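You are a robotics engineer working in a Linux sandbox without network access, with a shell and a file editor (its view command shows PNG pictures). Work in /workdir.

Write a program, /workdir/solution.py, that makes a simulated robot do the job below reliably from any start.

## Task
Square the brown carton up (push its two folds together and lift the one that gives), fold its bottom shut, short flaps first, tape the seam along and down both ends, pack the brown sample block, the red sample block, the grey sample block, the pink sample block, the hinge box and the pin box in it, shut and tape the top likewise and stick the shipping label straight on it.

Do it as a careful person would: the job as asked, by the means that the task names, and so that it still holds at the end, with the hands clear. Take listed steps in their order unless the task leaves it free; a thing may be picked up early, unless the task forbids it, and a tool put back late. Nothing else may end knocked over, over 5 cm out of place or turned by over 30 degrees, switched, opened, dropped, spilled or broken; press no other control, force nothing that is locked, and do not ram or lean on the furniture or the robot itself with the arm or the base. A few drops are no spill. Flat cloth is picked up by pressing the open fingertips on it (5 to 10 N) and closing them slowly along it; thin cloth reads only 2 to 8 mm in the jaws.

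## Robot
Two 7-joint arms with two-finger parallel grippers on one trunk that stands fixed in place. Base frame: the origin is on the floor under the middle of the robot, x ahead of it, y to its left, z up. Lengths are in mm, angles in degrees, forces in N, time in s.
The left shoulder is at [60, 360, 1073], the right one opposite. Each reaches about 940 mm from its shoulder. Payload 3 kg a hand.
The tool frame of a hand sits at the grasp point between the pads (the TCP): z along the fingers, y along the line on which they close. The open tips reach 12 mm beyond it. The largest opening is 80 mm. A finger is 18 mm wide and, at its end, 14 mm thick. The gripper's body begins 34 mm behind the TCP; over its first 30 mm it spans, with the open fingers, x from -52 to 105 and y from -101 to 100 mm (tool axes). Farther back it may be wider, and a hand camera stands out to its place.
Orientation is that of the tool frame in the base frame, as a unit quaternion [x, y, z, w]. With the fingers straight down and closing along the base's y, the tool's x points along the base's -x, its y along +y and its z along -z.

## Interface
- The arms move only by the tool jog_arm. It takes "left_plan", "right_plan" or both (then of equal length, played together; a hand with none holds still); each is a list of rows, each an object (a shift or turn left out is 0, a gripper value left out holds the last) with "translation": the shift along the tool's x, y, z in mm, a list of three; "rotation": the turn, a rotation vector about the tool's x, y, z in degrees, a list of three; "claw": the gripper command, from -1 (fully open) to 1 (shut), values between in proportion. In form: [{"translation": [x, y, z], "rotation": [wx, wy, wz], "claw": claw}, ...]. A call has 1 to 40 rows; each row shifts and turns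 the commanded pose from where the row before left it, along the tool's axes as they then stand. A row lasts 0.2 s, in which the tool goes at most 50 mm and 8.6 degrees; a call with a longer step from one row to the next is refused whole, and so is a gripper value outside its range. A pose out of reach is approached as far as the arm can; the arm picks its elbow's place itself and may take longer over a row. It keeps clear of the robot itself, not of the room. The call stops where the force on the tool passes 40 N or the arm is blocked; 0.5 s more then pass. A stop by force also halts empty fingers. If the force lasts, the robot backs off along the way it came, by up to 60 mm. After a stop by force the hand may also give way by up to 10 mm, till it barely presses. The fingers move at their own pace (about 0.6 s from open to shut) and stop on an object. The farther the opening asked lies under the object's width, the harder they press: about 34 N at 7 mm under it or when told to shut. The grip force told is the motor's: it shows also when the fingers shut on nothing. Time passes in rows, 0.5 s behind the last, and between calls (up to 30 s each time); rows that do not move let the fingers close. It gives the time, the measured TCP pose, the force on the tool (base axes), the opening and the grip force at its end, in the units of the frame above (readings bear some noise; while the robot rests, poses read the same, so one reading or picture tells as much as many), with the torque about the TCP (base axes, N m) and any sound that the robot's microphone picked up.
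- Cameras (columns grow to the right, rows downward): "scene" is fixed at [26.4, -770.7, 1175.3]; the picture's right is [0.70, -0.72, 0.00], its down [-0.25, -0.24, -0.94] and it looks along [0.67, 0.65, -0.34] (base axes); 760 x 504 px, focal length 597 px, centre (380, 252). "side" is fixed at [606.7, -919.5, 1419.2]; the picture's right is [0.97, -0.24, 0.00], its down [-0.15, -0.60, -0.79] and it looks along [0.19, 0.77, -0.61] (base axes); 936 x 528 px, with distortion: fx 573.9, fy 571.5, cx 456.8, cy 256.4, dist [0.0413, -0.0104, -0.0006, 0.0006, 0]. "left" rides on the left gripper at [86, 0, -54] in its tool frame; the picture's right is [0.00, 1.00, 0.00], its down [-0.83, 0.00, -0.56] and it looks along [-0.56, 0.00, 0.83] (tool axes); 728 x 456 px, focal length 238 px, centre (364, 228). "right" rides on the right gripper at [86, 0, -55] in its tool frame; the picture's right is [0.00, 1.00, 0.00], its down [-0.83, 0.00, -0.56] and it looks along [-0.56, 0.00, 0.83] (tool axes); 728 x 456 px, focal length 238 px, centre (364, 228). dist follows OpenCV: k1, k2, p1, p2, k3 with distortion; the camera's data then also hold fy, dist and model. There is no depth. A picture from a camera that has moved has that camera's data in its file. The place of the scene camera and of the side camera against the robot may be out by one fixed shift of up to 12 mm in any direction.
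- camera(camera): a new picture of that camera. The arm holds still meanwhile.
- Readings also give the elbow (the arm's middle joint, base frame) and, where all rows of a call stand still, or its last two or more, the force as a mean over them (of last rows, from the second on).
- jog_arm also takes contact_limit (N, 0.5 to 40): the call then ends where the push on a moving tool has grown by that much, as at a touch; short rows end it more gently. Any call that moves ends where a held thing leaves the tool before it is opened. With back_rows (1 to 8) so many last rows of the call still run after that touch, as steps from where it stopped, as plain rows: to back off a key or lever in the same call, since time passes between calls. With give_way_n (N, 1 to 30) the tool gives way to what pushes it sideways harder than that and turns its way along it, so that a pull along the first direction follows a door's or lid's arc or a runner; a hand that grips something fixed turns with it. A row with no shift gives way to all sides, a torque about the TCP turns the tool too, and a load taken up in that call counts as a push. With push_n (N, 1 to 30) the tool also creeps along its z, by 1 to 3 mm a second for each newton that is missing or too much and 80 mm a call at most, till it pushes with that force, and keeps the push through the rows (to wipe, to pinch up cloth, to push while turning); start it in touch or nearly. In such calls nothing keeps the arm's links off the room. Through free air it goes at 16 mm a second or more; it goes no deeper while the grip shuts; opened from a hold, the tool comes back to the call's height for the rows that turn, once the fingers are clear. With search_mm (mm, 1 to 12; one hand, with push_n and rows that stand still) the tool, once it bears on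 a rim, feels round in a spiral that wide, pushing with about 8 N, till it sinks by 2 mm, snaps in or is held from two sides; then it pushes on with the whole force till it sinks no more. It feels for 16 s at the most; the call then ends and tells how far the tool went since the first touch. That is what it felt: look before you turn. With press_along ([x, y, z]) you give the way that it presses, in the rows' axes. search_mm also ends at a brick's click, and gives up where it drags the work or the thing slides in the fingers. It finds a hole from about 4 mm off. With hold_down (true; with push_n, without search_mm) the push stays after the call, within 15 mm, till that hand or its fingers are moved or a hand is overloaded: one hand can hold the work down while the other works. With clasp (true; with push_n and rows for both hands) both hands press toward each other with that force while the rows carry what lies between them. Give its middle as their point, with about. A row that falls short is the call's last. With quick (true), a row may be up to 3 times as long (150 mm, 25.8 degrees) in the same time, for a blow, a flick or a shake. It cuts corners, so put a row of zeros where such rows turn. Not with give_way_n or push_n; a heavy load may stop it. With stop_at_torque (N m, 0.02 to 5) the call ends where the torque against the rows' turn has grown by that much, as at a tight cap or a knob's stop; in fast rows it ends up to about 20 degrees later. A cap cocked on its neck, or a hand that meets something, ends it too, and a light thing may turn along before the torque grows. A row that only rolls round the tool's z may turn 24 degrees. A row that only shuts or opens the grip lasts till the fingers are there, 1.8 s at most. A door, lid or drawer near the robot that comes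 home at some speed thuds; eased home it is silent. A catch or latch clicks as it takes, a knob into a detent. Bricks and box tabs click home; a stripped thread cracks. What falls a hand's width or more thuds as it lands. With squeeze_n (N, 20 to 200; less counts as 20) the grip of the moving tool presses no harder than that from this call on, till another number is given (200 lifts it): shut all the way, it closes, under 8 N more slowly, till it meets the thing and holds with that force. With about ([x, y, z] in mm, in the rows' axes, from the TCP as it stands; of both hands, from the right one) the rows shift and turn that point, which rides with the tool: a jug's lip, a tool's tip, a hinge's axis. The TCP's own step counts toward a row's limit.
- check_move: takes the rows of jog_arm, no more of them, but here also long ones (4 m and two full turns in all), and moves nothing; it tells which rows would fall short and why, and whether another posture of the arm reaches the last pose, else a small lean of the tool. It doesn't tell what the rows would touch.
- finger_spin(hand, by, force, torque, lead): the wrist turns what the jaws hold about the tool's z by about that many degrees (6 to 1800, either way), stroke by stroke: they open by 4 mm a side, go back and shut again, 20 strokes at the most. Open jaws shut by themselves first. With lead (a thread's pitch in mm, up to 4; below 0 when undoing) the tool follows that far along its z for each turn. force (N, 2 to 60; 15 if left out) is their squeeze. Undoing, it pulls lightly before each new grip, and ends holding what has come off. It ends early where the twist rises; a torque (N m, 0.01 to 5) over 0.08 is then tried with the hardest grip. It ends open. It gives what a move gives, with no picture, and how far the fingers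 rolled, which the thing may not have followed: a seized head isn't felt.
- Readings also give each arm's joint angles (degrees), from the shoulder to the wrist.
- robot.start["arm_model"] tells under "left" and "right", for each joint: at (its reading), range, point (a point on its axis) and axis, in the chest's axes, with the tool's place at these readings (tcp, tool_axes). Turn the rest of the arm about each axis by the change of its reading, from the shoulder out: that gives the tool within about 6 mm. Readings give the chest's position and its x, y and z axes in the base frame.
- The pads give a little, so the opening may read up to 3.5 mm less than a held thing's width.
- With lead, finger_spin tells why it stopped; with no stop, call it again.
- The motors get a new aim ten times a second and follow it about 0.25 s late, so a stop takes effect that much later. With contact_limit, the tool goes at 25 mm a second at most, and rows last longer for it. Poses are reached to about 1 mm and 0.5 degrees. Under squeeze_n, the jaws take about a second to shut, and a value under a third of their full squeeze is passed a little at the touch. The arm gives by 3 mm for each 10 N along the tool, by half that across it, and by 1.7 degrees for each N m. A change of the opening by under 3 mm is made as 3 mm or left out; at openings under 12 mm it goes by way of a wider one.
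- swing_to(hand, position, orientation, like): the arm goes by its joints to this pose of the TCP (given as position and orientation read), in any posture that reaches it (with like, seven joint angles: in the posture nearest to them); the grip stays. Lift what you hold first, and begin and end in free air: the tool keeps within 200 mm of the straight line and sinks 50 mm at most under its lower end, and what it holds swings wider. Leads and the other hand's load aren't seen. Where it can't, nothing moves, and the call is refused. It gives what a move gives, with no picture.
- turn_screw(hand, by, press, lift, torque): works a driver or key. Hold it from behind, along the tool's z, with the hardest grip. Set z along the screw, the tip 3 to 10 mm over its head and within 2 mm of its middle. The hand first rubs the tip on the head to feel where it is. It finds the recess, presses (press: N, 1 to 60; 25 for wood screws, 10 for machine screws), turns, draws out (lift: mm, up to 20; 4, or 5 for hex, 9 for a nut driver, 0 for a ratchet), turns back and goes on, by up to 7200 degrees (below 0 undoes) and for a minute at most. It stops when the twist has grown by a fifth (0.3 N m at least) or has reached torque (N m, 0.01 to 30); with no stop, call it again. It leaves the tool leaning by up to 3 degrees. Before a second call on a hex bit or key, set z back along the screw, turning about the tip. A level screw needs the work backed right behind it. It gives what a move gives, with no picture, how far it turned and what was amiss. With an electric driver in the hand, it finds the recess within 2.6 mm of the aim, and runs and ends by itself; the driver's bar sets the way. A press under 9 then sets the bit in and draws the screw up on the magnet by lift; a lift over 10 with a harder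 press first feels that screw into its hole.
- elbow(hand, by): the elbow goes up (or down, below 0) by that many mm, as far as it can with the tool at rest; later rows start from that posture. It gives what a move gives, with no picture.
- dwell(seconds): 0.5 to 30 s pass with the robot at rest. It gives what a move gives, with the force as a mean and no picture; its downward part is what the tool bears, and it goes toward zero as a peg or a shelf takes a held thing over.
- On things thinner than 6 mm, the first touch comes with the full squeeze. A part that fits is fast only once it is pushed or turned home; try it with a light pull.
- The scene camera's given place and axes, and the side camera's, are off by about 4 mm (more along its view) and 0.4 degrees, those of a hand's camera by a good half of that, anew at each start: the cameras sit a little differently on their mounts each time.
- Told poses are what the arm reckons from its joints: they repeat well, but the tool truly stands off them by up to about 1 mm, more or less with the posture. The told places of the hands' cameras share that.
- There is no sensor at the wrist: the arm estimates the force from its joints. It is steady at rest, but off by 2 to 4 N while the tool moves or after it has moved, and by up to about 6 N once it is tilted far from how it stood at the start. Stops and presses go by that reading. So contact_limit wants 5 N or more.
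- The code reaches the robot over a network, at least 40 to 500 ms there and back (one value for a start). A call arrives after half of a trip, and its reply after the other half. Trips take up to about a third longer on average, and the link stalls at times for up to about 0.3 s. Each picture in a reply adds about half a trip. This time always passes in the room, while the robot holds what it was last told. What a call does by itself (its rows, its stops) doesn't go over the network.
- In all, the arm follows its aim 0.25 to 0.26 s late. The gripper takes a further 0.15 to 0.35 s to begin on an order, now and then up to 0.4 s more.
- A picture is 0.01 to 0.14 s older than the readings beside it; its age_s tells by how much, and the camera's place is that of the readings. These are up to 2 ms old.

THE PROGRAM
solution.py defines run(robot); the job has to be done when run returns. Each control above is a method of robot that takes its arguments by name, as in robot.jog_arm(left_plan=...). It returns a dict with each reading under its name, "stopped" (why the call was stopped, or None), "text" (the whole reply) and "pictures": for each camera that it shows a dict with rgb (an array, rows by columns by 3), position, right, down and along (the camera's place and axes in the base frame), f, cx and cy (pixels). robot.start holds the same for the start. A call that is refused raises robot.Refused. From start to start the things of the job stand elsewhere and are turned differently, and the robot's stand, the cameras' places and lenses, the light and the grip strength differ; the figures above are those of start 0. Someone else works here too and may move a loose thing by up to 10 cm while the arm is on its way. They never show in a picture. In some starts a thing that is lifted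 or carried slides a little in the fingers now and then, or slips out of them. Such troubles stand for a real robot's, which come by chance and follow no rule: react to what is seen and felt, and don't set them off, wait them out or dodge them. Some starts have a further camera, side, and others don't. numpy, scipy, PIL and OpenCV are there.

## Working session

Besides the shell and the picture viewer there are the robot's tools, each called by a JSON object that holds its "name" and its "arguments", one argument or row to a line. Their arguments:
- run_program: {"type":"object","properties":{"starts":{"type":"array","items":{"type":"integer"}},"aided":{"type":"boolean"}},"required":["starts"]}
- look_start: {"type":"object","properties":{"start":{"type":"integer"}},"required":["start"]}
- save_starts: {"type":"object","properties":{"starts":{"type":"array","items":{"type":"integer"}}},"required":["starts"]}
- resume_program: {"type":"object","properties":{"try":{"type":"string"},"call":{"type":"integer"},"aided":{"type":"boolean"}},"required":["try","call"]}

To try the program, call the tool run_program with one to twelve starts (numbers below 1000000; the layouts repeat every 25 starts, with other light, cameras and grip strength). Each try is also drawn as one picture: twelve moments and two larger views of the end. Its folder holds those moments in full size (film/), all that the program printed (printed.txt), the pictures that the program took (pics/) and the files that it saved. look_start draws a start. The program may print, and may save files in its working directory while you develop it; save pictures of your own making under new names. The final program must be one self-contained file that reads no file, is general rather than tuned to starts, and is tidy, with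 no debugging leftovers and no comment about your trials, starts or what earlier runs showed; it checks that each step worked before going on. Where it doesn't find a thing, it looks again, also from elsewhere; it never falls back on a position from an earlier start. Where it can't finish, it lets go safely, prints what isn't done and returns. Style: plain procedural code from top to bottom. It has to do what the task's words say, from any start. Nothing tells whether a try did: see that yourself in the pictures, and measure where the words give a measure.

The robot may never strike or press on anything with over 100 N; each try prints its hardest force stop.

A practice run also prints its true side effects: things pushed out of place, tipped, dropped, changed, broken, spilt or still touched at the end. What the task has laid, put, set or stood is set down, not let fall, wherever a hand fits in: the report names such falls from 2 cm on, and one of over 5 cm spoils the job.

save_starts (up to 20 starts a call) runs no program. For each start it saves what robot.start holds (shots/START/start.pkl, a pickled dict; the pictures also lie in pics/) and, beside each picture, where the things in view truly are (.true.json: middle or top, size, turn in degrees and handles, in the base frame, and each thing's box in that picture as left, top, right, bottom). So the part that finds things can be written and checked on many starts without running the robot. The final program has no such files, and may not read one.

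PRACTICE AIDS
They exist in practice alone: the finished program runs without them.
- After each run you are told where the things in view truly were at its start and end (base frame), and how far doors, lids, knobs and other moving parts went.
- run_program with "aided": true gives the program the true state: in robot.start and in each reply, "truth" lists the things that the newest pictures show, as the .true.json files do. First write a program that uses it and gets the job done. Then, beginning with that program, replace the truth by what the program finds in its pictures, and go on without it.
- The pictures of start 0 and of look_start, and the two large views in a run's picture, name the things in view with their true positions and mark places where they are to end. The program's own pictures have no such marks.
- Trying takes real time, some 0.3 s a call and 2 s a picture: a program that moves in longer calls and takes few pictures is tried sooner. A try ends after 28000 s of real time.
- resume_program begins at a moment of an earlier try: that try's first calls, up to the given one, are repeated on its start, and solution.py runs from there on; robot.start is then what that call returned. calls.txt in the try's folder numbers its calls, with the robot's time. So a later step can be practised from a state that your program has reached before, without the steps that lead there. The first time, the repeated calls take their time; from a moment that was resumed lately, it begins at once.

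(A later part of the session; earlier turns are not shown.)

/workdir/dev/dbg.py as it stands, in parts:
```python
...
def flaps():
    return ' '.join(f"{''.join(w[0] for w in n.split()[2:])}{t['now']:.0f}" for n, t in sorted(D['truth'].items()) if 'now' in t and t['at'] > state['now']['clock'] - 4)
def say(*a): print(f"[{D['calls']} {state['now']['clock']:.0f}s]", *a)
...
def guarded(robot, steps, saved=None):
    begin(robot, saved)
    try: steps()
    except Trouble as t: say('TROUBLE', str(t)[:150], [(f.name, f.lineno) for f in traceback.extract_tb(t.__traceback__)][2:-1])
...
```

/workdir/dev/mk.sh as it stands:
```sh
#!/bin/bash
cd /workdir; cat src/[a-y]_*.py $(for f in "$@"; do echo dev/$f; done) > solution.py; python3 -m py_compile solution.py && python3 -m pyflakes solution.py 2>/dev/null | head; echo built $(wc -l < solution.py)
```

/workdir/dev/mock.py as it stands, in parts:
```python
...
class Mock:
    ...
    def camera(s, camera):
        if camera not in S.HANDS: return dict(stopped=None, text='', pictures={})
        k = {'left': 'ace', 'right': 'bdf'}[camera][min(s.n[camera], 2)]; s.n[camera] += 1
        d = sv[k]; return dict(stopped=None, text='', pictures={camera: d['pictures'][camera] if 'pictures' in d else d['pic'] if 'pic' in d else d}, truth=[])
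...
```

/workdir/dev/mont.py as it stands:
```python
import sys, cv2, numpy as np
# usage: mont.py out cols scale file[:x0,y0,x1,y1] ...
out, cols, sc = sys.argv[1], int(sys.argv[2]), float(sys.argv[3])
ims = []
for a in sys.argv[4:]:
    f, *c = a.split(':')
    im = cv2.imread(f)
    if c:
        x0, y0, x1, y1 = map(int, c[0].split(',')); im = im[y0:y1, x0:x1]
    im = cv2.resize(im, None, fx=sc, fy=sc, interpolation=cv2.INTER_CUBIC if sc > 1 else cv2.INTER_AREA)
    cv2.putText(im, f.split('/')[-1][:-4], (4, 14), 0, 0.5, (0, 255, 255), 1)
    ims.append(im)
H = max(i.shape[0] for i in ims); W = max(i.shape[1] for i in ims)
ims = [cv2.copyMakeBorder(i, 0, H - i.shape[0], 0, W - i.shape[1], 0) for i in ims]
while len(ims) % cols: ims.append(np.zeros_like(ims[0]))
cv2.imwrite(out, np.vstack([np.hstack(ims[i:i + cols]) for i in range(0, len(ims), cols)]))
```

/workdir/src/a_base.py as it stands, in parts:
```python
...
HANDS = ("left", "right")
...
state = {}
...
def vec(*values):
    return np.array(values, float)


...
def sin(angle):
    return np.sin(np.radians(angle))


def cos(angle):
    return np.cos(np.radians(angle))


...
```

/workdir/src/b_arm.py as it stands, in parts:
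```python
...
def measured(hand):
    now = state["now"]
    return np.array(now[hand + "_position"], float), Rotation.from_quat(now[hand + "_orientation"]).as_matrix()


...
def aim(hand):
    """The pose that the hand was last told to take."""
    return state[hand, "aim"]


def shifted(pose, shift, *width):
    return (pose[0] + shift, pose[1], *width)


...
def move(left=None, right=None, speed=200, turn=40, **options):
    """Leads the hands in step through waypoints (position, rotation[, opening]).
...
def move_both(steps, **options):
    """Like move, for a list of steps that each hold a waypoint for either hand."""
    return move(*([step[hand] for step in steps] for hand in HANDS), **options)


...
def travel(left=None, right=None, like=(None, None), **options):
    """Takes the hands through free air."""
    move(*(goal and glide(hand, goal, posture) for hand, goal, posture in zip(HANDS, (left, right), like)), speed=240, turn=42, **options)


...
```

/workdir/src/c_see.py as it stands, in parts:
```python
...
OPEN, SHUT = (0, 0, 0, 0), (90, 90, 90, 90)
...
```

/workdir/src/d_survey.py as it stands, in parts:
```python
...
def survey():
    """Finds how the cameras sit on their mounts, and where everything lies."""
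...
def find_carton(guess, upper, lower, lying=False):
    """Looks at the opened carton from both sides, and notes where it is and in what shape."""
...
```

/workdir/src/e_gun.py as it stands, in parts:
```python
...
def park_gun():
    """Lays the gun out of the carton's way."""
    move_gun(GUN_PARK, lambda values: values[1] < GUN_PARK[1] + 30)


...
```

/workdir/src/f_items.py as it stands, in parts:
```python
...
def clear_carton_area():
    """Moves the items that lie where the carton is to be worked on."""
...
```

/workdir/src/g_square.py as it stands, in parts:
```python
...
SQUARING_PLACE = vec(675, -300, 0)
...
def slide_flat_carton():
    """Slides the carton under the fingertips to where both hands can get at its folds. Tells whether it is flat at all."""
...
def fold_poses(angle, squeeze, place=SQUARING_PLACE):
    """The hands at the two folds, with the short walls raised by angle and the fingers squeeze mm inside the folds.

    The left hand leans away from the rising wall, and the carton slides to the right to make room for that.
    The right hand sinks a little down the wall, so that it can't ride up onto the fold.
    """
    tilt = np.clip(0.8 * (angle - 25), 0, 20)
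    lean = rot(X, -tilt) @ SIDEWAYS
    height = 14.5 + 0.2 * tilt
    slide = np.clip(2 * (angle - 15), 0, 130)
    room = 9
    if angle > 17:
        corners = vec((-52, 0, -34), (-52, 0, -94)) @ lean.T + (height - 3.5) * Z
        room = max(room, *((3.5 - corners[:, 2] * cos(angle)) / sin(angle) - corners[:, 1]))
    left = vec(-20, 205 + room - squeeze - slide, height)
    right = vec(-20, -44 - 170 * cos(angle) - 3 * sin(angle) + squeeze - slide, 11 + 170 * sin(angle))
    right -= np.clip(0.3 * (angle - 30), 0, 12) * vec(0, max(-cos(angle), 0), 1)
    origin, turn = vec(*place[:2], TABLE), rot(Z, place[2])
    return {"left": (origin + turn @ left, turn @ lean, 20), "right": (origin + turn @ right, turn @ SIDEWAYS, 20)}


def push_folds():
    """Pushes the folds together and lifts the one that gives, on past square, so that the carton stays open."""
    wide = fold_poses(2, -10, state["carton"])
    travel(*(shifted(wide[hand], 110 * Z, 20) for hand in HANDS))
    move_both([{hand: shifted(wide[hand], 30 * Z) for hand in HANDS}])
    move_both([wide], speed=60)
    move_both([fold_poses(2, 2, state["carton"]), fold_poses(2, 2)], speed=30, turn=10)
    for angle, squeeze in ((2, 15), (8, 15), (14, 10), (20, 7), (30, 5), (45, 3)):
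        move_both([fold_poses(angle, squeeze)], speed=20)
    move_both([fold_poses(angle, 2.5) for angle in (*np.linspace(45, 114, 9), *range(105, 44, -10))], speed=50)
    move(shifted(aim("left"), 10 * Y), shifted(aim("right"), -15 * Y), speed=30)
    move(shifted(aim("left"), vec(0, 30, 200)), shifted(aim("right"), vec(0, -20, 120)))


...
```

{"name": "resume_program", "arguments": {
  "try": "089_start222",
  "call": 107,
  "aided": true
}}

```text
start 222: the program ran to its end; ended at 189 s after 21 calls; force stops 1, the hardest at 43 N; side effects: sp carton right is still touched; sp carton back is still touched; sp carton left is still touched; picture: runs/092_start222/film.png
truly, at the start (base frame, mm): brown carton middle [735.0, -205.0, 742.0], turned -90.0 degrees; sample block middle [580.0, -14.0, 751.0], turned 14.0 degrees; brown carton inside top [690.0, -205.0, 828.0], turned -90.0 degrees; sample block middle [579.0, 80.0, 751.0], turned -1.0 degrees; sample block middle [672.0, 195.0, 751.0], turned 164.0 degrees; sample block middle [775.0, 88.0, 751.0], turned -119.0 degrees; hinge box middle [761.0, -5.0, 756.0], turned -88.0 degrees; pin box middle [696.0, -14.0, 756.0], turned -80.0 degrees; shipping label middle [865.0, 25.0, 815.0], turned -90.0 degrees; brown carton front bottom flap middle [641.0, -205.0, 742.0], turned to 0.0 degrees (shut 90.0, open 0.0); brown carton left bottom flap middle [645.0, -170.0, 749.0], turned to 0.0 degrees (shut 90.0, open 0.0); brown carton back bottom flap middle [641.0, -375.0, 752.0], turned to 0.0 degrees (shut 90.0, open 0.0); brown carton right bottom flap middle [645.0, -410.0, 745.0], turned to -0.0 degrees (shut 90.0, open 0.0); brown carton left wall middle [735.0, -170.0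, 749.0], turned to 2.0 degrees (shut 90.0, open 0.0); brown carton back wall middle [735.0, -375.0, 752.0], turned to 178.0 degrees (shut 90.0, open 0.0); brown carton right wall middle [735.0, -411.0, 745.0], turned to 2.0 degrees (shut 90.0, open 0.0)
truly, at the end (base frame, mm): brown carton middle [677.0, -332.0, 745.0], turned -89.0 degrees; sample block middle [581.0, 239.0, 751.0], turned 90.0 degrees; brown carton inside top [633.0, -335.0, 832.0], turned -89.0 degrees; sample block middle [579.0, 80.0, 751.0], turned -1.0 degrees; sample block middle [672.0, 195.0, 751.0], turned 164.0 degrees; sample block middle [775.0, 88.0, 751.0], turned -119.0 degrees; hinge box middle [775.0, 211.0, 756.0], turned -90.0 degrees; pin box middle [669.0, 30.0, 756.0], turned -90.0 degrees; shipping label middle [865.0, 25.0, 815.0], turned -90.0 degrees; brown carton left wall middle [675.0, -186.0, 831.0], turned to 107.8 degrees (shut 90.0, open 0.0); brown carton right wall middle [679.0, -430.0, 826.0], turned to 107.8 degrees (shut 90.0, open 0.0); brown carton left bottom flap middle [585.0, -188.0, 831.0], turned to 0.0 degrees (shut 90.0, open 0.0); brown carton right bottom flap middle [589.0, -431.0, 826.0], turned to -0.0 degrees (shut 90.0, open 0.0); brown carton back wall middle [676.0, -284.0, 912.0], turned to 72.2 degrees (shut 90.0, open 0.0); brown carton left top flap middle [765.0, -185.0, 831.0], turned to 0.0 degrees (shut 90.0, open 0.0); brown carton right top flap middle [769.0, -428.0, 826.0], turned to -0.0 degrees (shut 90.0, open 0.0)
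truly, parts that move: brown carton front bottom flap turns from 90 (shut) to 0 (open) degrees: 0 at the start, 0 to 0 on the way, 0 at the end; brown carton left bottom flap turns from 90 (shut) to 0 (open) degrees: 0 at the start, 0 to 0 on the way, 0 at the end; brown carton back bottom flap turns from 90 (shut) to 0 (open) degrees: 0 at the start, 0 to 0 on the way, 0 at the end; brown carton right bottom flap turns from 90 (shut) to 0 (open) degrees: -0 at the start, -0 to -0 on the way, -0 at the end; brown carton left wall turns from 90 (shut) to 0 (open) degrees: 2 at the start, 2 to 107.8 on the way, 107.8 at the end; brown carton back wall turns from 90 (shut) to 0 (open) degrees: 178 at the start, 72.2 to 178 on the way, 72.2 at the end; brown carton right wall turns from 90 (shut) to 0 (open) degrees: 2 at the start, 2 to 107.8 on the way, 107.8 at the end; brown carton back top flap turns from 90 (shut) to 0 (open) degrees: 0 at the start, 0 to 0 on the way, 0 at the end
[3 175s] 62.25 bw119 lbf0 ltf0 lw61 rbf-0 rtf-0 rw61 [676.0, -308.0, 745.0] [(array([ 3.2,  7.3, -2.6]), [1.9, 14.2, -1.3]), (array([ 1.6, -4.7, 10.2]), [1.1, -12.1, 15.2])]
[6 177s] 70.875 bw112 lbf0 ltf0 lw68 rbf-0 rtf-0 rw68 [676.0, -317.0, 746.0] [(array([ 3.4,  6.5, -2.1]), [-0.7, 13.2, -1.5]), (array([ 1.3, -4.3, 10.4]), [1.2, -9.6, 14.8])]
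[9 179s] 79.5 bw107 lbf0 ltf0 lw73 rbf-0 rtf-0 rw73 [676.0, -325.0, 746.0] [(array([ 3.3,  6.5, -2. ]), [0.2, 15.6, -1.0]), (array([ 1. , -5. ,  9.5]), [0.7, -11.7, 15.9])]
[12 181s] 88.125 bw99 lbf0 ltf0 lw81 rbf-0 rtf-0 rw81 [676.0, -325.0, 745.0] [(array([ 3.4,  5.5, -2. ]), [-1.6, 14.7, -1.6]), (array([ 1.2, -5.3, 13.2]), [-1.3, -13.5, 21.2])]
[15 184s] 96.75 bw90 lbf0 ltf0 lw90 rbf-0 rtf-0 rw90 [676.0, -325.0, 745.0] [(array([ 3.5,  5.9, -1.6]), [-0.3, 15.5, -1.3]), (array([ 1.2, -3.6, 17.5]), [-3.1, -9.6, 31.2])]
[18 186s] 105.375 bw79 lbf0 ltf0 lw101 rbf-0 rtf-0 rw101 [677.0, -329.0, 746.0] [(array([ 3.1,  4.7, -0.7]), [0.7, 10.3, -1.7]), (array([ 2.9,  0.2, 20.4]), [-2.5, -3.5, 36.5])]
[19 188s] stopped in row 3 (right hand): the force on the tool passed its limit at 43 N (the readings are from after the stop); the commanded pose is now the measured one
[21 188s] 114.0 bw72 lbf0 ltf0 lw108 rbf-0 rtf-0 rw108 [677.0, -332.0, 745.0] [(array([0., 0., 0.]), [0.0, -0.4, -2.5]), (array([0., 0., 0.]), [1.3, 0.7, 4.7])]
```

```bash
cd /workdir && ls runs/092_start222/pics | tail -30 | tr '\n' ' '; f=($(ls runs/092_start222/pics/*right.png | tail -7)); g=($(ls runs/092_start222/pics/*scene.png | tail -7)); python3 dev/mont.py tmp/m.png 3 1.3 ${f[0]}:200,180,560,456 ${f[3]}:200,180,560,456 ${f[5]}:200,180,560,456 ${g[0]}:330,150,690,426 ${g[3]}:330,150,690,426 ${g[5]}:330,150,690,426
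```

```text
135_scene.json 135_scene.png 136_right.json 136_right.png 138_scene.json 138_scene.png 139_right.json 139_right.png 141_scene.json 141_scene.png 142_right.json 142_right.png 144_scene.json 144_scene.png 145_right.json 145_right.png 147_scene.json 147_scene.png 148_right.json 148_right.png 150_scene.json 150_scene.png 151_right.json 151_right.png 153_scene.json 153_scene.png 154_right.json 154_right.png 
```

View /workdir/tmp/m.png

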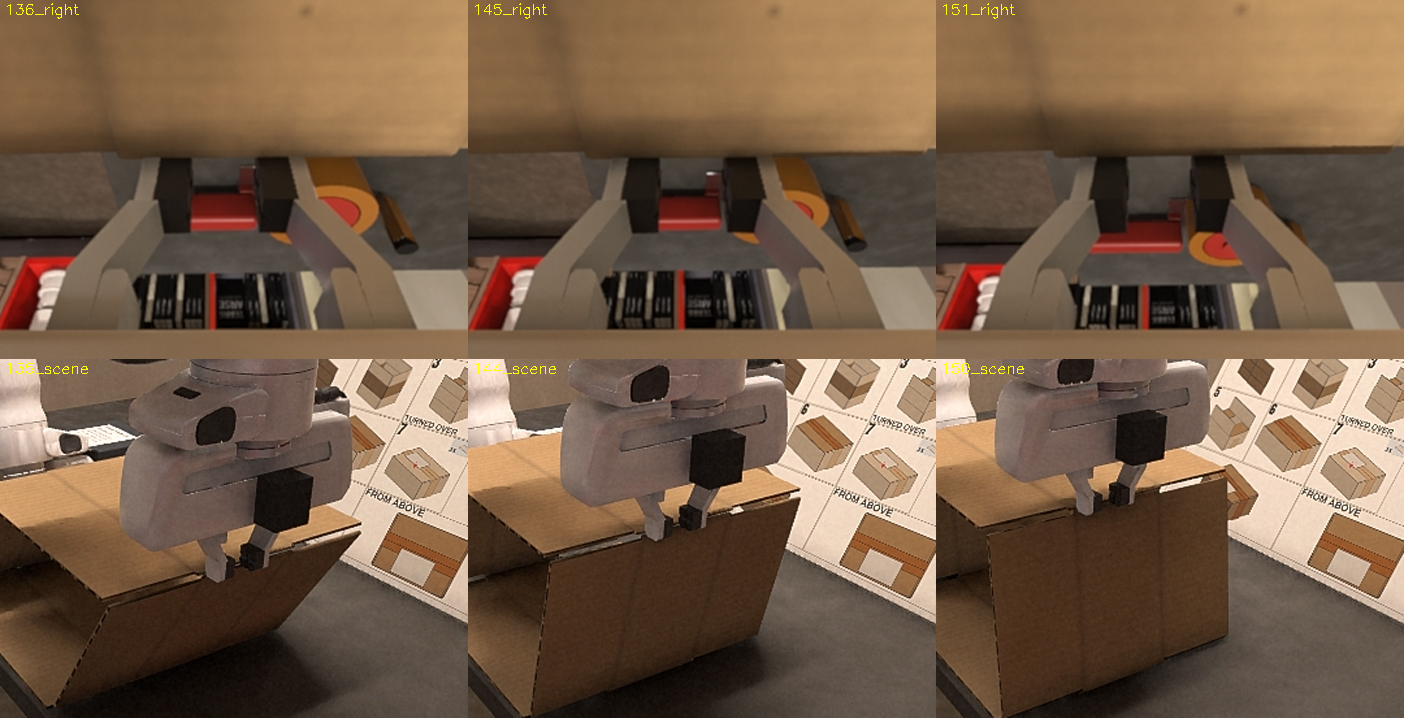

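```bash
cd /workdir && python3 - <<'EOF'
p='src/g_square.py'; s=open(p).read()
s=s.replace("""    The right hand sinks a little down the wall, so that it can't ride up onto the fold.
""","")
s=s.replace("""squeeze - slide, 11 + 170 * sin(angle))
    right -= np.clip(0.3 * (angle - 30), 0, 12) * vec(0, max(-cos(angle), 0), 1)
""","""squeeze - slide, 8 + 170 * sin(angle))
""")
open(p,'w').write(s)
EOF
grep -n "slide_flat\|push_folds" runs/089_start215/trace.txt | head -8 | cut -c1-90; sed -n '95,98p' runs/089_start222/calls.txt
cat > dev/x1.py <<'EOF'

def run(robot):
    def steps():
        state['shape'] = None
        for h in HANDS: state[h, 'load'] = None
        n = state['now']
        survey(); clear_carton_area(); park_gun(); slide_flat_carton()
        wide = fold_poses(2, -10, state["carton"])
        travel(*(shifted(wide[hand], 110 * Z, 20) for hand in HANDS))
        move_both([{hand: shifted(wide[hand], 30 * Z) for hand in HANDS}])
        move_both([wide], speed=60)
        def tell(a): say(round(a), measured('right')[0] - aim('right')[0], n['right_ft_force'], n['left_ft_force'][1])
        tell(0)
        move_both([fold_poses(2, 2, state["carton"]), fold_poses(2, 2)], speed=30, turn=10)
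        for angle, squeeze in ((2, 15), (8, 15), (14, 10), (20, 7), (30, 5), (45, 3)):
            move_both([fold_poses(angle, squeeze)], speed=20)
        tell(45)
        for angles in (np.linspace(45, 114, 9)[:4], np.linspace(45, 114, 9)[4:7], np.linspace(45, 114, 9)[7:], (105, 95, 85), (75, 65, 55, 45)):
            move_both([fold_poses(angle, 2.5) for angle in angles], speed=50); tell(angles[-1])
            if angles[-1] > 110: state['robot'].camera(camera='right'); state['robot'].camera(camera='scene'); say(flaps())
        move(shifted(aim("left"), 10 * Y), shifted(aim("right"), -15 * Y), speed=30)
        move(shifted(aim("left"), vec(0, 30, 200)), shifted(aim("right"), vec(0, -20, 120)))
        find_carton((SQUARING_PLACE[0], SQUARING_PLACE[1] - 104, 0, 46), OPEN, OPEN, lying=True)
    guarded(robot, steps)
EOF
bash dev/mk.sh dbg.py x1.py
```

```text
17:29 35.6 slide_flat_carton [677, -295, 800] F[0.7, 0.0, 0.9] T[0.16, 0.21, 0.08] o60.1 q
18:30 38.0 slide_flat_carton [677, -295, 765] F[-0.8, 1.8, 0.2] T[-0.21, -0.03, -0.01] o60
19:31 39.4 slide_flat_carton [664, -326, 765] F[2.9, 4.3, 7.6] T[-0.17, 0.32, -0.04] o59.8
20:32 40.6 slide_flat_carton [662, -327, 839] F[0.0, 1.6, 0.5] T[-0.29, -0.01, 0.12] o60.1
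22:35 48.1 push_folds [694, -73, 865] F[0.1, 0.3, -0.2] T[0.01, 0.08, 0.16] o20.3 q[22, 56
23:36 49.2 push_folds [694, -73, 784] F[0.1, -0.7, 0.0] T[0.12, -0.02, 0.11] o20.3 q[23, 6
24:37 50.4 push_folds [693, -74, 755] F[0.2, -0.4, 0.3] T[-0.02, 0.03, 0.01] o20.3 q[24, 6
25:38 52.8 push_folds [656, -86, 754] F[2.0, 3.8, -1.8] T[0.14, 0.17, -0.02] o20.3 q[25, 6
95 147.8 s jog_arm
96 150.4 s jog_arm
97 150.7 s camera
98 155.7 s jog_arm
built 1903
```

{"name": "run_program", "arguments": {
  "starts": [222,215,216,213],
  "aided": true
}}

```text
start 222: the program ran to its end; ended at 199 s after 119 calls; force stops 1, the hardest at 40 N; side effects: none; picture: runs/093_start222/film.png
truly, at the start (base frame, mm): brown carton middle [735.0, -205.0, 742.0], turned -90.0 degrees; sample block middle [580.0, -14.0, 751.0], turned 14.0 degrees; brown carton inside top [690.0, -205.0, 828.0], turned -90.0 degrees; sample block middle [579.0, 80.0, 751.0], turned -1.0 degrees; sample block middle [672.0, 195.0, 751.0], turned 164.0 degrees; sample block middle [775.0, 88.0, 751.0], turned -119.0 degrees; hinge box middle [761.0, -5.0, 756.0], turned -88.0 degrees; pin box middle [696.0, -14.0, 756.0], turned -80.0 degrees; shipping label middle [865.0, 25.0, 815.0], turned -90.0 degrees; brown carton front bottom flap middle [641.0, -205.0, 742.0], turned to 0.0 degrees (shut 90.0, open 0.0); brown carton left bottom flap middle [645.0, -170.0, 749.0], turned to 0.0 degrees (shut 90.0, open 0.0); brown carton back bottom flap middle [641.0, -375.0, 752.0], turned to 0.0 degrees (shut 90.0, open 0.0); brown carton right bottom flap middle [645.0, -410.0, 745.0], turned to -0.0 degrees (shut 90.0, open 0.0); brown carton left wall middle [735.0, -170.0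, 749.0], turned to 2.0 degrees (shut 90.0, open 0.0); brown carton back wall middle [735.0, -375.0, 752.0], turned to 178.0 degrees (shut 90.0, open 0.0); brown carton right wall middle [735.0, -411.0, 745.0], turned to 2.0 degrees (shut 90.0, open 0.0)
truly, at the end (base frame, mm): brown carton middle [673.0, -309.0, 742.0], turned -90.0 degrees; sample block middle [580.0, 238.0, 751.0], turned 91.0 degrees; brown carton inside top [628.0, -309.0, 828.0], turned -90.0 degrees; sample block middle [579.0, 80.0, 751.0], turned -1.0 degrees; sample block middle [672.0, 195.0, 751.0], turned 164.0 degrees; sample block middle [775.0, 88.0, 751.0], turned -119.0 degrees; hinge box middle [775.0, 210.0, 756.0], turned -90.0 degrees; pin box middle [670.0, 30.0, 756.0], turned -90.0 degrees; shipping label middle [865.0, 25.0, 815.0], turned -90.0 degrees; brown carton left bottom flap middle [583.0, -244.0, 808.0], turned to 0.0 degrees (shut 90.0, open 0.0); brown carton left wall middle [673.0, -244.0, 808.0], turned to 48.2 degrees (shut 90.0, open 0.0); brown carton back bottom flap middle [579.0, -422.0, 872.0], turned to 0.0 degrees (shut 90.0, open 0.0); brown carton back wall middle [673.0, -422.0, 872.0], turned to 131.8 degrees (shut 90.0, open 0.0); brown carton left top flap middle [763.0, -244.0, 808.0], turned to 0.0 degrees (shut 90.0, open 0.0); brown carton right bottom flap middle [583.0, -487.0, 806.0], turned to -0.0 degrees (shut 90.0, open 0.0); brown carton right wall middle [673.0, -487.0, 806.0], turned to 48.2 degrees (shut 90.0, open 0.0)
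truly, parts that move: brown carton front bottom flap turns from 90 (shut) to 0 (open) degrees: 0 at the start, 0 to 0 on the way, 0 at the end; brown carton left bottom flap turns from 90 (shut) to 0 (open) degrees: 0 at the start, 0 to 0 on the way, 0 at the end; brown carton back bottom flap turns from 90 (shut) to 0 (open) degrees: 0 at the start, 0 to 0 on the way, 0 at the end; brown carton right bottom flap turns from 90 (shut) to 0 (open) degrees: -0 at the start, -0 to -0 on the way, -0 at the end; brown carton left wall turns from 90 (shut) to 0 (open) degrees: 2 at the start, 2 to 115.7 on the way, 48.2 at the end; brown carton back wall turns from 90 (shut) to 0 (open) degrees: 178 at the start, 64.3 to 178 on the way, 131.8 at the end; brown carton right wall turns from 90 (shut) to 0 (open) degrees: 2 at the start, 2 to 115.7 on the way, 48.2 at the end; brown carton back top flap turns from 90 (shut) to 0 (open) degrees: 0 at the start, 0 to 0.1 on the way, 0.1 at the end
[100 161s] 0 [ 0.  -0.1 -1.4] [1.3, 0.2, 0.5] 0.4
[107 175s] 45 [-0.7 -2.9 -0.1] [1.6, -4.8, 1.1] 5.6
[108 177s] 71 [-0.9 -1.2 -1.6] [0.7, -2.7, -0.1] 2.7
[109 179s] 97 [-0.7 -2.6 -0.7] [2.6, -6.4, 1.2] 3.1
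[110 181s] 114 [-0.3 -2.1 -0.5] [1.6, -5.5, 3.4] 3.7
[112 181s] bw64 lbf0 ltf0 lw116 rbf-0 rtf0 rw116
[113 185s] 85 [-0.3 -0.7 -1. ] [1.0, -0.7, -0.3] -1.6
[114 188s] 45 [-0.7 -0.8 -1.3] [1.4, 0.4, 1.3] -0.2
[119 198s] carton [ 672.6 -367.3    0.2   48.2    0.8   -1.4   -6.9    1.5] q0.85 err[-0.6 -1.6 -0.2] yaw-90.0 bbf0 bw132 lbf0 ltf0 lw48 rbf-0 rw48

start 215: the program ran to its end; ended at 85 s after 56 calls; force stops 0; side effects: none; picture: runs/093_start215/film.png
truly, at the start (base frame, mm): brown carton middle [706.0, -183.0, 742.0], turned -99.0 degrees; sample block middle [595.0, 101.0, 751.0], turned 25.0 degrees; brown carton inside top [662.0, -176.0, 828.0], turned -99.0 degrees; sample block middle [585.0, 231.0, 751.0], turned 93.0 degrees; sample block middle [670.0, 16.0, 751.0], turned 174.0 degrees; sample block middle [697.0, 108.0, 751.0], turned 116.0 degrees; hinge box middle [784.0, 63.0, 756.0], turned 92.0 degrees; pin box middle [712.0, 266.0, 756.0], turned -9.0 degrees; shipping label middle [891.0, 45.0, 815.0], turned -60.0 degrees; brown carton left bottom flap middle [622.0, -134.0, 749.0], turned to 0.0 degrees (shut 90.0, open 0.0); brown carton front bottom flap middle [613.0, -168.0, 742.0], turned to 0.0 degrees (shut 90.0, open 0.0); brown carton back bottom flap middle [586.0, -336.0, 752.0], turned to 0.0 degrees (shut 90.0, open 0.0); brown carton right bottom flap middle [585.0, -371.0, 745.0], turned to -0.0 degrees (shut 90.0, open 0.0); brown carton left wall middle [711.0, -148.0, 749.0], turned to 2.0 degrees (shut 90.0, open 0.0); brown carton back wall middle [679.0, -351.0, 752.0], turned to 178.0 degrees (shut 90.0, open 0.0); brown carton right wall middle [673.0, -386.0, 745.0], turned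 to 2.0 degrees (shut 90.0, open 0.0)
truly, at the end (base frame, mm): sample block middle [595.0, 101.0, 751.0], turned 25.0 degrees; brown carton inside top [632.0, -344.0, 828.0], turned -90.0 degrees; sample block middle [585.0, 231.0, 751.0], turned 93.0 degrees; sample block middle [670.0, 16.0, 751.0], turned 174.0 degrees; sample block middle [697.0, 108.0, 751.0], turned 116.0 degrees; hinge box middle [784.0, 63.0, 756.0], turned 92.0 degrees; pin box middle [712.0, 266.0, 756.0], turned -9.0 degrees; shipping label middle [891.0, 45.0, 815.0], turned -60.0 degrees; brown carton back bottom flap middle [583.0, -463.0, 868.0], turned to 0.0 degrees (shut 90.0, open 0.0); brown carton back wall middle [677.0, -462.0, 868.0], turned to 134.0 degrees (shut 90.0, open 0.0); brown carton left bottom flap middle [587.0, -282.0, 806.0], turned to 0.0 degrees (shut 90.0, open 0.0); brown carton left wall middle [677.0, -282.0, 806.0], turned to 46.0 degrees (shut 90.0, open 0.0); brown carton right bottom flap middle [587.0, -525.0, 803.0], turned to 0.0 degrees (shut 90.0, open 0.0); brown carton right wall middle [677.0, -525.0, 804.0], turned to 46.0 degrees (shut 90.0, open 0.0); brown carton back top flap middle [771.0, -462.0, 868.0], turned to 0.1 degrees (shut 90.0, open 0.0); brown carton left top flap middle [767.0, -282.0, 806.0], turned to 0.0 degrees (shut 90.0, open 0.0)
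truly, parts that move: brown carton left bottom flap turns from 90 (shut) to 0 (open) degrees: 0 at the start, 0 to 0 on the way, 0 at the end; brown carton front bottom flap turns from 90 (shut) to 0 (open) degrees: 0 at the start, 0 to 0 on the way, 0 at the end; brown carton back bottom flap turns from 90 (shut) to 0 (open) degrees: 0 at the start, 0 to 0 on the way, 0 at the end; brown carton right bottom flap turns from 90 (shut) to 0 (open) degrees: -0 at the start, -0 to -0 on the way, 0 at the end; brown carton left wall turns from 90 (shut) to 0 (open) degrees: 2 at the start, 2 to 116.9 on the way, 46 at the end; brown carton back wall turns from 90 (shut) to 0 (open) degrees: 178 at the start, 63.1 to 178 on the way, 134 at the end; brown carton right wall turns from 90 (shut) to 0 (open) degrees: 2 at the start, 2 to 116.9 on the way, 46 at the end; brown carton back top flap turns from 90 (shut) to 0 (open) degrees: 0 at the start, 0 to 0.1 on the way, 0.1 at the end
[37 52s] 0 [ 0.9 -0.  -0.4] [0.5, 0.7, 1.2] 0.5
[44 65s] 45 [ 0.8 -2.7  0.6] [1.1, -3.8, 2.1] 5.8
[45 67s] 71 [ 0.6 -1.  -0.7] [0.5, -0.9, 0.4] 2.5
[46 69s] 97 [ 0.5 -1.1 -0.1] [1.0, -3.0, 0.8] 2.6
[47 71s] 114 [-0.3 -1.2  0.2] [-1.0, -2.0, 2.4] 1.5
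[49 71s] bw63 lbf0 ltf0 lw117 rbf0 rtf0 rw117
[50 73s] 85 [-0.3 -0.5 -0.7] [0.1, 1.4, 0.2] 0.0
[51 76s] 45 [ 1.2 -2.2  7.3] [-3.6, -2.4, 14.9] -1.2
[56 84s] carton [ 677.2 -403.2   -0.3   45.6   21.2   -3.2   -2.6    0.5] q0.80 err[ 0.5  0.3 -0.2] yaw-90.0 bbf0 btf0 bw134 lbf0 lw46 rbf0 rw46

start 216: the program ran to its end; ended at 96 s after 56 calls; force stops 0; side effects: none; picture: runs/093_start216/film.png
truly, at the start (base frame, mm): brown carton middle [735.0, -105.0, 742.0], turned -90.0 degrees; sample block middle [676.0, 275.0, 751.0], turned 176.0 degrees; brown carton inside top [690.0, -105.0, 828.0], turned -90.0 degrees; sample block middle [597.0, 145.0, 751.0], turned 132.0 degrees; sample block middle [681.0, 95.0, 751.0], turned -93.0 degrees; sample block middle [814.0, 250.0, 751.0], turned 127.0 degrees; hinge box middle [761.0, 95.0, 756.0], turned -88.0 degrees; pin box middle [591.0, 282.0, 756.0], turned 88.0 degrees; shipping label middle [865.0, 125.0, 815.0], turned -90.0 degrees; brown carton front bottom flap middle [641.0, -105.0, 742.0], turned to 0.0 degrees (shut 90.0, open 0.0); brown carton left bottom flap middle [645.0, -70.0, 749.0], turned to 0.0 degrees (shut 90.0, open 0.0); brown carton back bottom flap middle [641.0, -275.0, 752.0], turned to 0.0 degrees (shut 90.0, open 0.0); brown carton right bottom flap middle [645.0, -310.0, 745.0], turned to -0.0 degrees (shut 90.0, open 0.0); brown carton left wall middle [735.0, -70.0, 749.0], turned to 2.0 degrees (shut 90.0, open 0.0); brown carton back wall middle [735.0, -275.0, 752.0], turned to 178.0 degrees (shut 90.0, open 0.0); label feeder middle [891.0, 125.0, 777.0], turned -90.0 degrees
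truly, at the end (base frame, mm): brown carton middle [673.0, -333.0, 742.0], turned -90.0 degrees; sample block middle [676.0, 275.0, 751.0], turned 176.0 degrees; brown carton inside top [628.0, -333.0, 828.0], turned -90.0 degrees; sample block middle [597.0, 145.0, 751.0], turned 132.0 degrees; sample block middle [681.0, 95.0, 751.0], turned -93.0 degrees; sample block middle [814.0, 250.0, 751.0], turned 127.0 degrees; hinge box middle [761.0, 95.0, 756.0], turned -88.0 degrees; pin box middle [591.0, 282.0, 756.0], turned 88.0 degrees; shipping label middle [865.0, 125.0, 815.0], turned -90.0 degrees; brown carton back bottom flap middle [579.0, -446.0, 872.0], turned to 0.0 degrees (shut 90.0, open 0.0); brown carton back wall middle [673.0, -446.0, 872.0], turned to 131.7 degrees (shut 90.0, open 0.0); brown carton left bottom flap middle [583.0, -268.0, 808.0], turned to 0.0 degrees (shut 90.0, open 0.0); brown carton left wall middle [673.0, -268.0, 808.0], turned to 48.3 degrees (shut 90.0, open 0.0); brown carton right bottom flap middle [583.0, -511.0, 806.0], turned to 0.0 degrees (shut 90.0, open 0.0); brown carton right wall middle [673.0, -511.0, 806.0], turned to 48.3 degrees (shut 90.0, open 0.0); brown carton back top flap middle [767.0, -446.0, 872.0], turned to 0.0 degrees (shut 90.0, open 0.0)
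truly, parts that move: brown carton front bottom flap turns from 90 (shut) to 0 (open) degrees: 0 at the start, 0 to 0 on the way, 0 at the end; brown carton left bottom flap turns from 90 (shut) to 0 (open) degrees: 0 at the start, 0 to 0 on the way, 0 at the end; brown carton back bottom flap turns from 90 (shut) to 0 (open) degrees: 0 at the start, 0 to 0 on the way, 0 at the end; brown carton right bottom flap turns from 90 (shut) to 0 (open) degrees: -0 at the start, -0 to -0 on the way, 0 at the end; brown carton left wall turns from 90 (shut) to 0 (open) degrees: 2 at the start, 2 to 116.9 on the way, 48.3 at the end; brown carton back wall turns from 90 (shut) to 0 (open) degrees: 178 at the start, 63.1 to 178 on the way, 131.7 at the end; brown carton right wall turns from 90 (shut) to 0 (open) degrees: 2 at the start, 2 to 116.9 on the way, 48.3 at the end; brown carton left top flap turns from 90 (shut) to 0 (open) degrees: 0 at the start, 0 to 0 on the way, 0 at the end
[37 60s] 0 [ 0.5 -0.1  0.1] [1.5, -1.5, 2.4] -0.5
[44 73s] 45 [ 0.4 -2.   1.1] [2.4, -5.3, 1.1] 3.9
[45 75s] 71 [ 1.3 -0.5 -0. ] [0.7, -2.4, -0.1] 2.8
[46 78s] 97 [ 0.3 -1.   0.7] [2.1, -5.8, 1.2] 2.3
[47 80s] 114 [ 0.6 -1.1  0.2] [2.1, -3.6, 1.0] 1.6
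[49 80s] bw63 lbf0 ltf0 lw117 rbf0 rtf0 rw117
[50 83s] 85 [ 0.9 -0.8 -0.8] [1.6, -0.9, 0.7] -0.4
[51 85s] 45 [ 1.6 -3.   7.4] [-1.5, -4.8, 16.6] 0.1
[56 95s] carton [ 672.6 -392.1    0.7   48.7   -3.7   -0.8   -3.3    1.6] q0.83 err[-1.1 -2.9 -0.2] yaw-90.0 bbf0 btf0 bw132 lbf0 lw48 rbf0 rw48

start 213: the program ran to its end; ended at 85 s after 56 calls; force stops 0; side effects: none; picture: runs/093_start213/film.png
truly, at the start (base frame, mm): brown carton middle [740.0, -123.0, 742.0], turned -90.0 degrees; sample block middle [619.0, 150.0, 751.0], turned -170.0 degrees; brown carton inside top [695.0, -123.0, 828.0], turned -90.0 degrees; sample block middle [591.0, 262.0, 751.0], turned 110.0 degrees; sample block middle [785.0, 60.0, 751.0], turned 94.0 degrees; sample block middle [670.0, 77.0, 751.0], turned -177.0 degrees; hinge box middle [667.0, 296.0, 756.0], turned 96.0 degrees; pin box middle [731.0, 179.0, 756.0], turned -153.0 degrees; shipping label middle [913.0, 89.0, 815.0], turned -109.0 degrees; brown carton back bottom flap middle [646.0, -293.0, 752.0], turned to 0.0 degrees (shut 90.0, open 0.0); brown carton front bottom flap middle [646.0, -123.0, 742.0], turned to 0.0 degrees (shut 90.0, open 0.0); brown carton left bottom flap middle [650.0, -88.0, 749.0], turned to 0.0 degrees (shut 90.0, open 0.0); brown carton right bottom flap middle [650.0, -328.0, 745.0], turned to -0.0 degrees (shut 90.0, open 0.0); brown carton back wall middle [740.0, -293.0, 752.0], turned to 178.0 degrees (shut 90.0, open 0.0); brown carton left wall middle [740.0, -88.0, 749.0], turned to 2.0 degrees (shut 90.0, open 0.0); brown carton right wall middle [740.0, -328.0, 745.0], turned to 2.0 degrees (shut 90.0, open 0.0)
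truly, at the end (base frame, mm): brown carton middle [673.0, -346.0, 742.0], turned -90.0 degrees; sample block middle [619.0, 150.0, 751.0], turned -170.0 degrees; brown carton inside top [628.0, -346.0, 828.0], turned -90.0 degrees; sample block middle [591.0, 262.0, 751.0], turned 110.0 degrees; sample block middle [785.0, 60.0, 751.0], turned 94.0 degrees; sample block middle [670.0, 77.0, 751.0], turned -177.0 degrees; hinge box middle [667.0, 296.0, 756.0], turned 96.0 degrees; pin box middle [731.0, 179.0, 756.0], turned -153.0 degrees; shipping label middle [913.0, 89.0, 815.0], turned -109.0 degrees; brown carton back bottom flap middle [578.0, -464.0, 868.0], turned to 0.1 degrees (shut 90.0, open 0.0); brown carton back wall middle [672.0, -464.0, 868.0], turned to 134.1 degrees (shut 90.0, open 0.0); brown carton left bottom flap middle [583.0, -283.0, 806.0], turned to 0.0 degrees (shut 90.0, open 0.0); brown carton right bottom flap middle [582.0, -526.0, 803.0], turned to 0.1 degrees (shut 90.0, open 0.0); brown carton left wall middle [673.0, -284.0, 806.0], turned to 45.9 degrees (shut 90.0, open 0.0); brown carton right wall middle [672.0, -527.0, 803.0], turned to 45.9 degrees (shut 90.0, open 0.0); brown carton back top flap middle [766.0, -465.0, 868.0], turned to 0.2 degrees (shut 90.0, open 0.0)
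truly, parts that move: brown carton back bottom flap turns from 90 (shut) to 0 (open) degrees: 0 at the start, 0 to 0.1 on the way, 0.1 at the end; brown carton front bottom flap turns from 90 (shut) to 0 (open) degrees: 0 at the start, 0 to 0 on the way, 0 at the end; brown carton left bottom flap turns from 90 (shut) to 0 (open) degrees: 0 at the start, 0 to 0 on the way, 0 at the end; brown carton right bottom flap turns from 90 (shut) to 0 (open) degrees: -0 at the start, -0 to 0.1 on the way, 0.1 at the end; brown carton back wall turns from 90 (shut) to 0 (open) degrees: 178 at the start, 62.5 to 178 on the way, 134.1 at the end; brown carton left wall turns from 90 (shut) to 0 (open) degrees: 2 at the start, 2 to 117.5 on the way, 45.9 at the end; brown carton right wall turns from 90 (shut) to 0 (open) degrees: 2 at the start, 2 to 117.5 on the way, 45.9 at the end; brown carton right top flap turns from 90 (shut) to 0 (open) degrees: -0 at the start, -0 to 0.1 on the way, 0.1 at the end
[37 53s] 0 [-1.   0.4 -0.2] [-0.1, -0.5, 1.2] 0.3
[44 64s] 45 [-0.9 -2.5  0.7] [-0.7, -5.0, 2.9] 5.3
[45 66s] 71 [-1.   0.3 -0.6] [-0.1, -2.0, 0.1] 0.4
[46 68s] 97 [-0.7 -1.1 -0.4] [0.0, -4.1, 1.7] 4.1
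[47 70s] 114 [-1.1 -0.5 -0.1] [0.5, -3.2, 2.2] 2.7
[49 70s] bw62 lbf0 ltf-0 lw118 rbf0 rtf0 rw118
[50 74s] 85 [-0.7  0.5 -1.3] [1.0, 0.4, 0.7] 0.4
[51 76s] 45 [-1.  -2.6  8.3] [-3.1, -4.5, 18.3] -1.6
[56 85s] carton [ 672.  -406.3   -0.1   46.6   -1.9   -1.2   -2.9    1.2] q0.92 err[-0.9 -1.9 -0.2] yaw-90.0 bbf0 btf0 bw134 lbf0 lw46 rbf0 rw46
```

```bash
cd /workdir && python3 - <<'EOF'
p='src/g_square.py'; s=open(p).read()
s=s.replace("*range(105, 44, -10))], speed=50)","*range(105, 54, -10))], speed=50)")
s=s.replace("shifted(aim(\"right\"), -15 * Y), speed=30)","shifted(aim(\"right\"), -35 * Y), speed=30)")
open(p,'w').write(s)
EOF
grep -h -B3 -A1 "passed its limit" runs/093_start222/trace.txt runs/089_start21[25]/trace.txt runs/086_start121/trace.txt | sed -e 's/ q\[[^]]*\]//g' | cut -c1-250; echo; grep -h "drag_item" runs/08[69]_*/trace.txt | grep -v "stopped in row" | sed -e 's/ q\[[^]]*\]//g' | cut -c1-130 | head -40
```

```text
46 70.2 settle   
48 72.6 drag_item [764, -4, 876] F[1.1, -2.1, 1.5] T[0.12, 0.14, 0.07] o16.3  
49 74.4 drag_item [762, -4, 795] F[-0.8, -0.2, 1.4] T[0.09, 0.0, 0.01] o16.3  
50 76.7 drag_item [761, -5, 786] F[-2.3, -0.6, -0.4] T[0.1, -0.25, 0.06] o16.1 stopped in row 7 (left hand): the force on the tool passed its limit at 40 N (the readings 
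51 78.1 drag_item [743, -5, 786] F[0.5, 0.8, 3.2] T[0.01, 0.01, 0.01] o16.3  
--
49 80.9 drag_item [766, -41, 875] F[0.1, 0.2, 0.6] T[-0.2, 0.07, 0.0] o15.8  
50 82.3 drag_item [765, -41, 796] F[0.1, -0.7, 0.7] T[0.18, 0.01, -0.07] o15.8  
51 84.5 drag_item [765, -41, 786] F[-1.0, -0.9, 0.4] T[0.13, -0.13, 0.0] o15.8 stopped in row 7 (left hand): the force on the tool changed by as much as was asked; the c 
52 85.2 drag_item [765, -41, 786] F[1.2, -1.9, 2.8] T[0.12, 0.01, 0.06] o15.8 stopped in row 1 (left hand): the force on the tool passed its limit at 40 N (the readings 
53 86.5 back_off [765, -41, 786] F[1.1, -1.5, 2.0] T[0.17, 0.2, 0.15] o29.8  
--
59 96.9 settle   
61 98.7 drag_item [766, -40, 876] F[0.8, -1.5, 0.2] T[0.09, -0.1, 0.08] o15.6  
62 100.3 drag_item [766, -41, 796] F[-1.1, -1.3, 0.8] T[0.32, -0.05, 0.14] o15.6  
63 102.2 drag_item [766, -41, 786] F[0.3, -0.3, 0.6] T[0.04, 0.1, -0.03] o15.6 stopped in row 7 (left hand): the force on the tool passed its limit at 40 N (the readings 
64 103.8 drag_item [733, -32, 786] F[2.2, -1.5, 3.6] T[0.29, 0.03, -0.08] o15.6  
--
292 568.6 settle   
294 570.1 drag_item [784, 67, 876] F[0.0, -0.2, -2.2] T[0.08, -0.11, 0.1] o15.9  
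295 571.7 drag_item [785, 64, 796] F[-0.9, -0.1, -0.9] T[0.01, -0.21, 0.05] o15.9  
296 573.6 drag_item [785, 63, 786] F[-1.0, 0.1, -1.0] T[-0.05, -0.2, -0.06] o15.9 stopped in row 7 (left hand): the force on the tool passed its limit at 40 N (the readings 
297 575.2 drag_item [768, 93, 786] F[1.6, -1.6, 2.2] T[0.14, -0.17, 0.02] o15.9  
--
327 687.7 drag_item [761, 46, 876] F[-0.4, 0.6, 2.5] T[0.01, 0.07, 0.14] o15.7  
328 689.4 drag_item [762, 44, 796] F[0.9, 0.3, 1.8] T[-0.05, 0.2, 0.22] o15.7  
329 691.5 drag_item [762, 44, 786] F[1.3, -1.1, 2.7] T[0.15, 0.27, 0.19] o15.7 stopped in row 7 (left hand): the force on the tool changed by as much as was asked; the c 
330 692.7 drag_item [760, 44, 786] F[0.9, -0.2, 1.9] T[0.08, 0.21, 0.14] o15.7 stopped in row 3 (left hand): the force on the tool passed its limit at 40 N (the readings 
331 694.0 back_off [760, 44, 786] F[0.6, 0.0, 2.8] T[0.04, 0.22, 0.13] o29.6  

65 95.1 drag_item [773, -90, 865] F[1.2, 1.0, 0.6] T[0.11, 0.07, -0.15] o16.6  
66 96.6 drag_item [771, -90, 787] F[2.8, 0.5, 0.8] T[0.18, 0.31, -0.06] o16.6  
68 100.7 drag_item [745, -46, 776] F[1.2, 0.0, 1.7] T[0.1, -0.09, -0.13] o16.6  
69 102.1 drag_item [745, -47, 880] F[1.3, 0.4, 0.0] T[0.09, 0.23, -0.13] o16.6  
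49 89.0 drag_item [797, -72, 877] F[-0.2, -2.4, -0.1] T[0.24, 0.0, 0.16] o15.8  
50 90.8 drag_item [799, -76, 796] F[0.0, -1.1, 0.9] T[0.11, -0.02, 0.21] o15.8  
52 95.4 drag_item [766, -19, 786] F[-0.3, -2.1, 2.1] T[0.17, -0.12, 0.15] o15.8  
53 97.0 drag_item [766, -18, 879] F[1.3, -1.4, 0.2] T[0.19, 0.19, 0.13] o15.8  
318 695.0 drag_item [839, 110, 867] F[-0.7, -0.7, -2.2] T[0.1, -0.13, 0.09] o15.5  
319 697.0 drag_item [841, 110, 786] F[0.0, 0.4, 0.7] T[-0.05, 0.12, 0.1] o15.5  
321 700.7 drag_item [824, 119, 776] F[1.4, -1.7, 2.5] T[0.04, 0.14, 0.13] o15.5  
322 702.7 drag_item [823, 120, 990] F[0.6, -1.3, -0.1] T[0.1, 0.21, 0.14] o15.5  
277 577.6 drag_item [748, 129, 877] F[-1.1, 1.0, 0.6] T[-0.24, -0.02, -0.2] o16.4  
278 579.4 drag_item [750, 130, 796] F[0.1, -0.7, -0.3] T[-0.01, 0.06, -0.03] o16.4  
280 583.5 drag_item [719, 147, 786] F[-5.2, 2.5, 12.3] T[-0.42, 0.34, -0.12] o16.4  
281 585.5 drag_item [718, 148, 990] F[-0.5, 0.9, 0.3] T[-0.28, 0.08, -0.17] o16.4  
323 649.7 drag_item [869, 238, 875] F[0.0, 0.4, -0.3] T[-0.19, 0.15, -0.22] o16.0  
324 651.2 drag_item [869, 239, 796] F[-0.3, -0.4, 0.5] T[-0.08, 0.12, -0.04] o16.0  
326 655.1 drag_item [852, 250, 786] F[-1.3, 0.3, 2.5] T[-0.13, 0.13, -0.03] o16.0  
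327 657.0 drag_item [851, 250, 990] F[-0.9, 0.2, -1.2] T[-0.14, 0.11, -0.13] o16.0  
58 98.7 drag_item [768, -38, 876] F[-1.7, 1.0, 1.5] T[-0.03, -0.17, 0.09] o16.0  
59 100.1 drag_item [767, -38, 796] F[-0.5, 0.0, -0.3] T[-0.01, -0.26, 0.17] o16.0  
61 103.6 drag_item [732, -37, 785] F[1.4, 0.6, 3.8] T[0.05, -0.19, 0.18] o16.0  
62 105.0 drag_item [731, -38, 879] F[-2.8, 0.3, 0.2] T[0.0, -0.21, 0.07] o16.0  
247 538.4 drag_item [769, 93, 868] F[-1.8, -2.1, 0.9] T[0.35, 0.04, 0.27] o79.5  
248 540.1 drag_item [773, 93, 788] F[-1.2, -0.6, 1.5] T[0.11, 0.16, 0.13] o79.5  
250 543.9 drag_item [756, 124, 777] F[0.2, -1.9, 3.3] T[0.26, -0.11, -0.01] o79.5  
251 546.0 drag_item [756, 123, 990] F[-0.5, -0.2, 0.8] T[0.12, -0.05, -0.08] o79.5  
328 684.8 drag_item [881, 221, 877] F[0.3, -1.1, 0.7] T[0.1, 0.21, 0.17] o15.7  
329 686.5 drag_item [882, 220, 797] F[-3.0, -0.5, 0.8] T[0.16, 0.02, 0.3] o15.7  
331 690.4 drag_item [865, 250, 787] F[-0.3, -3.6, 4.7] T[0.28, -0.05, 0.18] o15.7  
332 692.4 drag_item [864, 252, 989] F[-0.5, -1.8, 0.1] T[0.19, -0.01, 0.14] o15.7  
199 451.3 drag_item [767, 139, 866] F[1.2, 0.1, 1.2] T[0.08, 0.16, 0.14] o16.4  
200 452.9 drag_item [768, 137, 787] F[1.0, 0.6, 0.3] T[-0.02, 0.16, 0.18] o16.4  
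202 456.9 drag_item [759, 170, 776] F[1.2, -1.3, 4.9] T[0.19, 0.28, 0.05] o16.4  
203 458.8 drag_item [758, 170, 990] F[0.7, -0.3, 0.1] T[0.11, 0.13, 0.21] o16.4  
263 578.6 drag_item [681, 46, 864] F[1.1, -0.6, 0.9] T[0.21, 0.11, 0.25] o15.5  
264 580.1 drag_item [681, 44, 784] F[0.0, -0.1, 2.2] T[0.15, -0.06, 0.18] o15.5  
266 583.5 drag_item [691, 61, 774] F[0.4, -1.9, 5.5] T[0.31, -0.06, 0.19] o15.5  
267 585.5 drag_item [691, 62, 990] F[1.0, 0.6, 1.1] T[0.06, 0.11, 0.16] o15.5  
```

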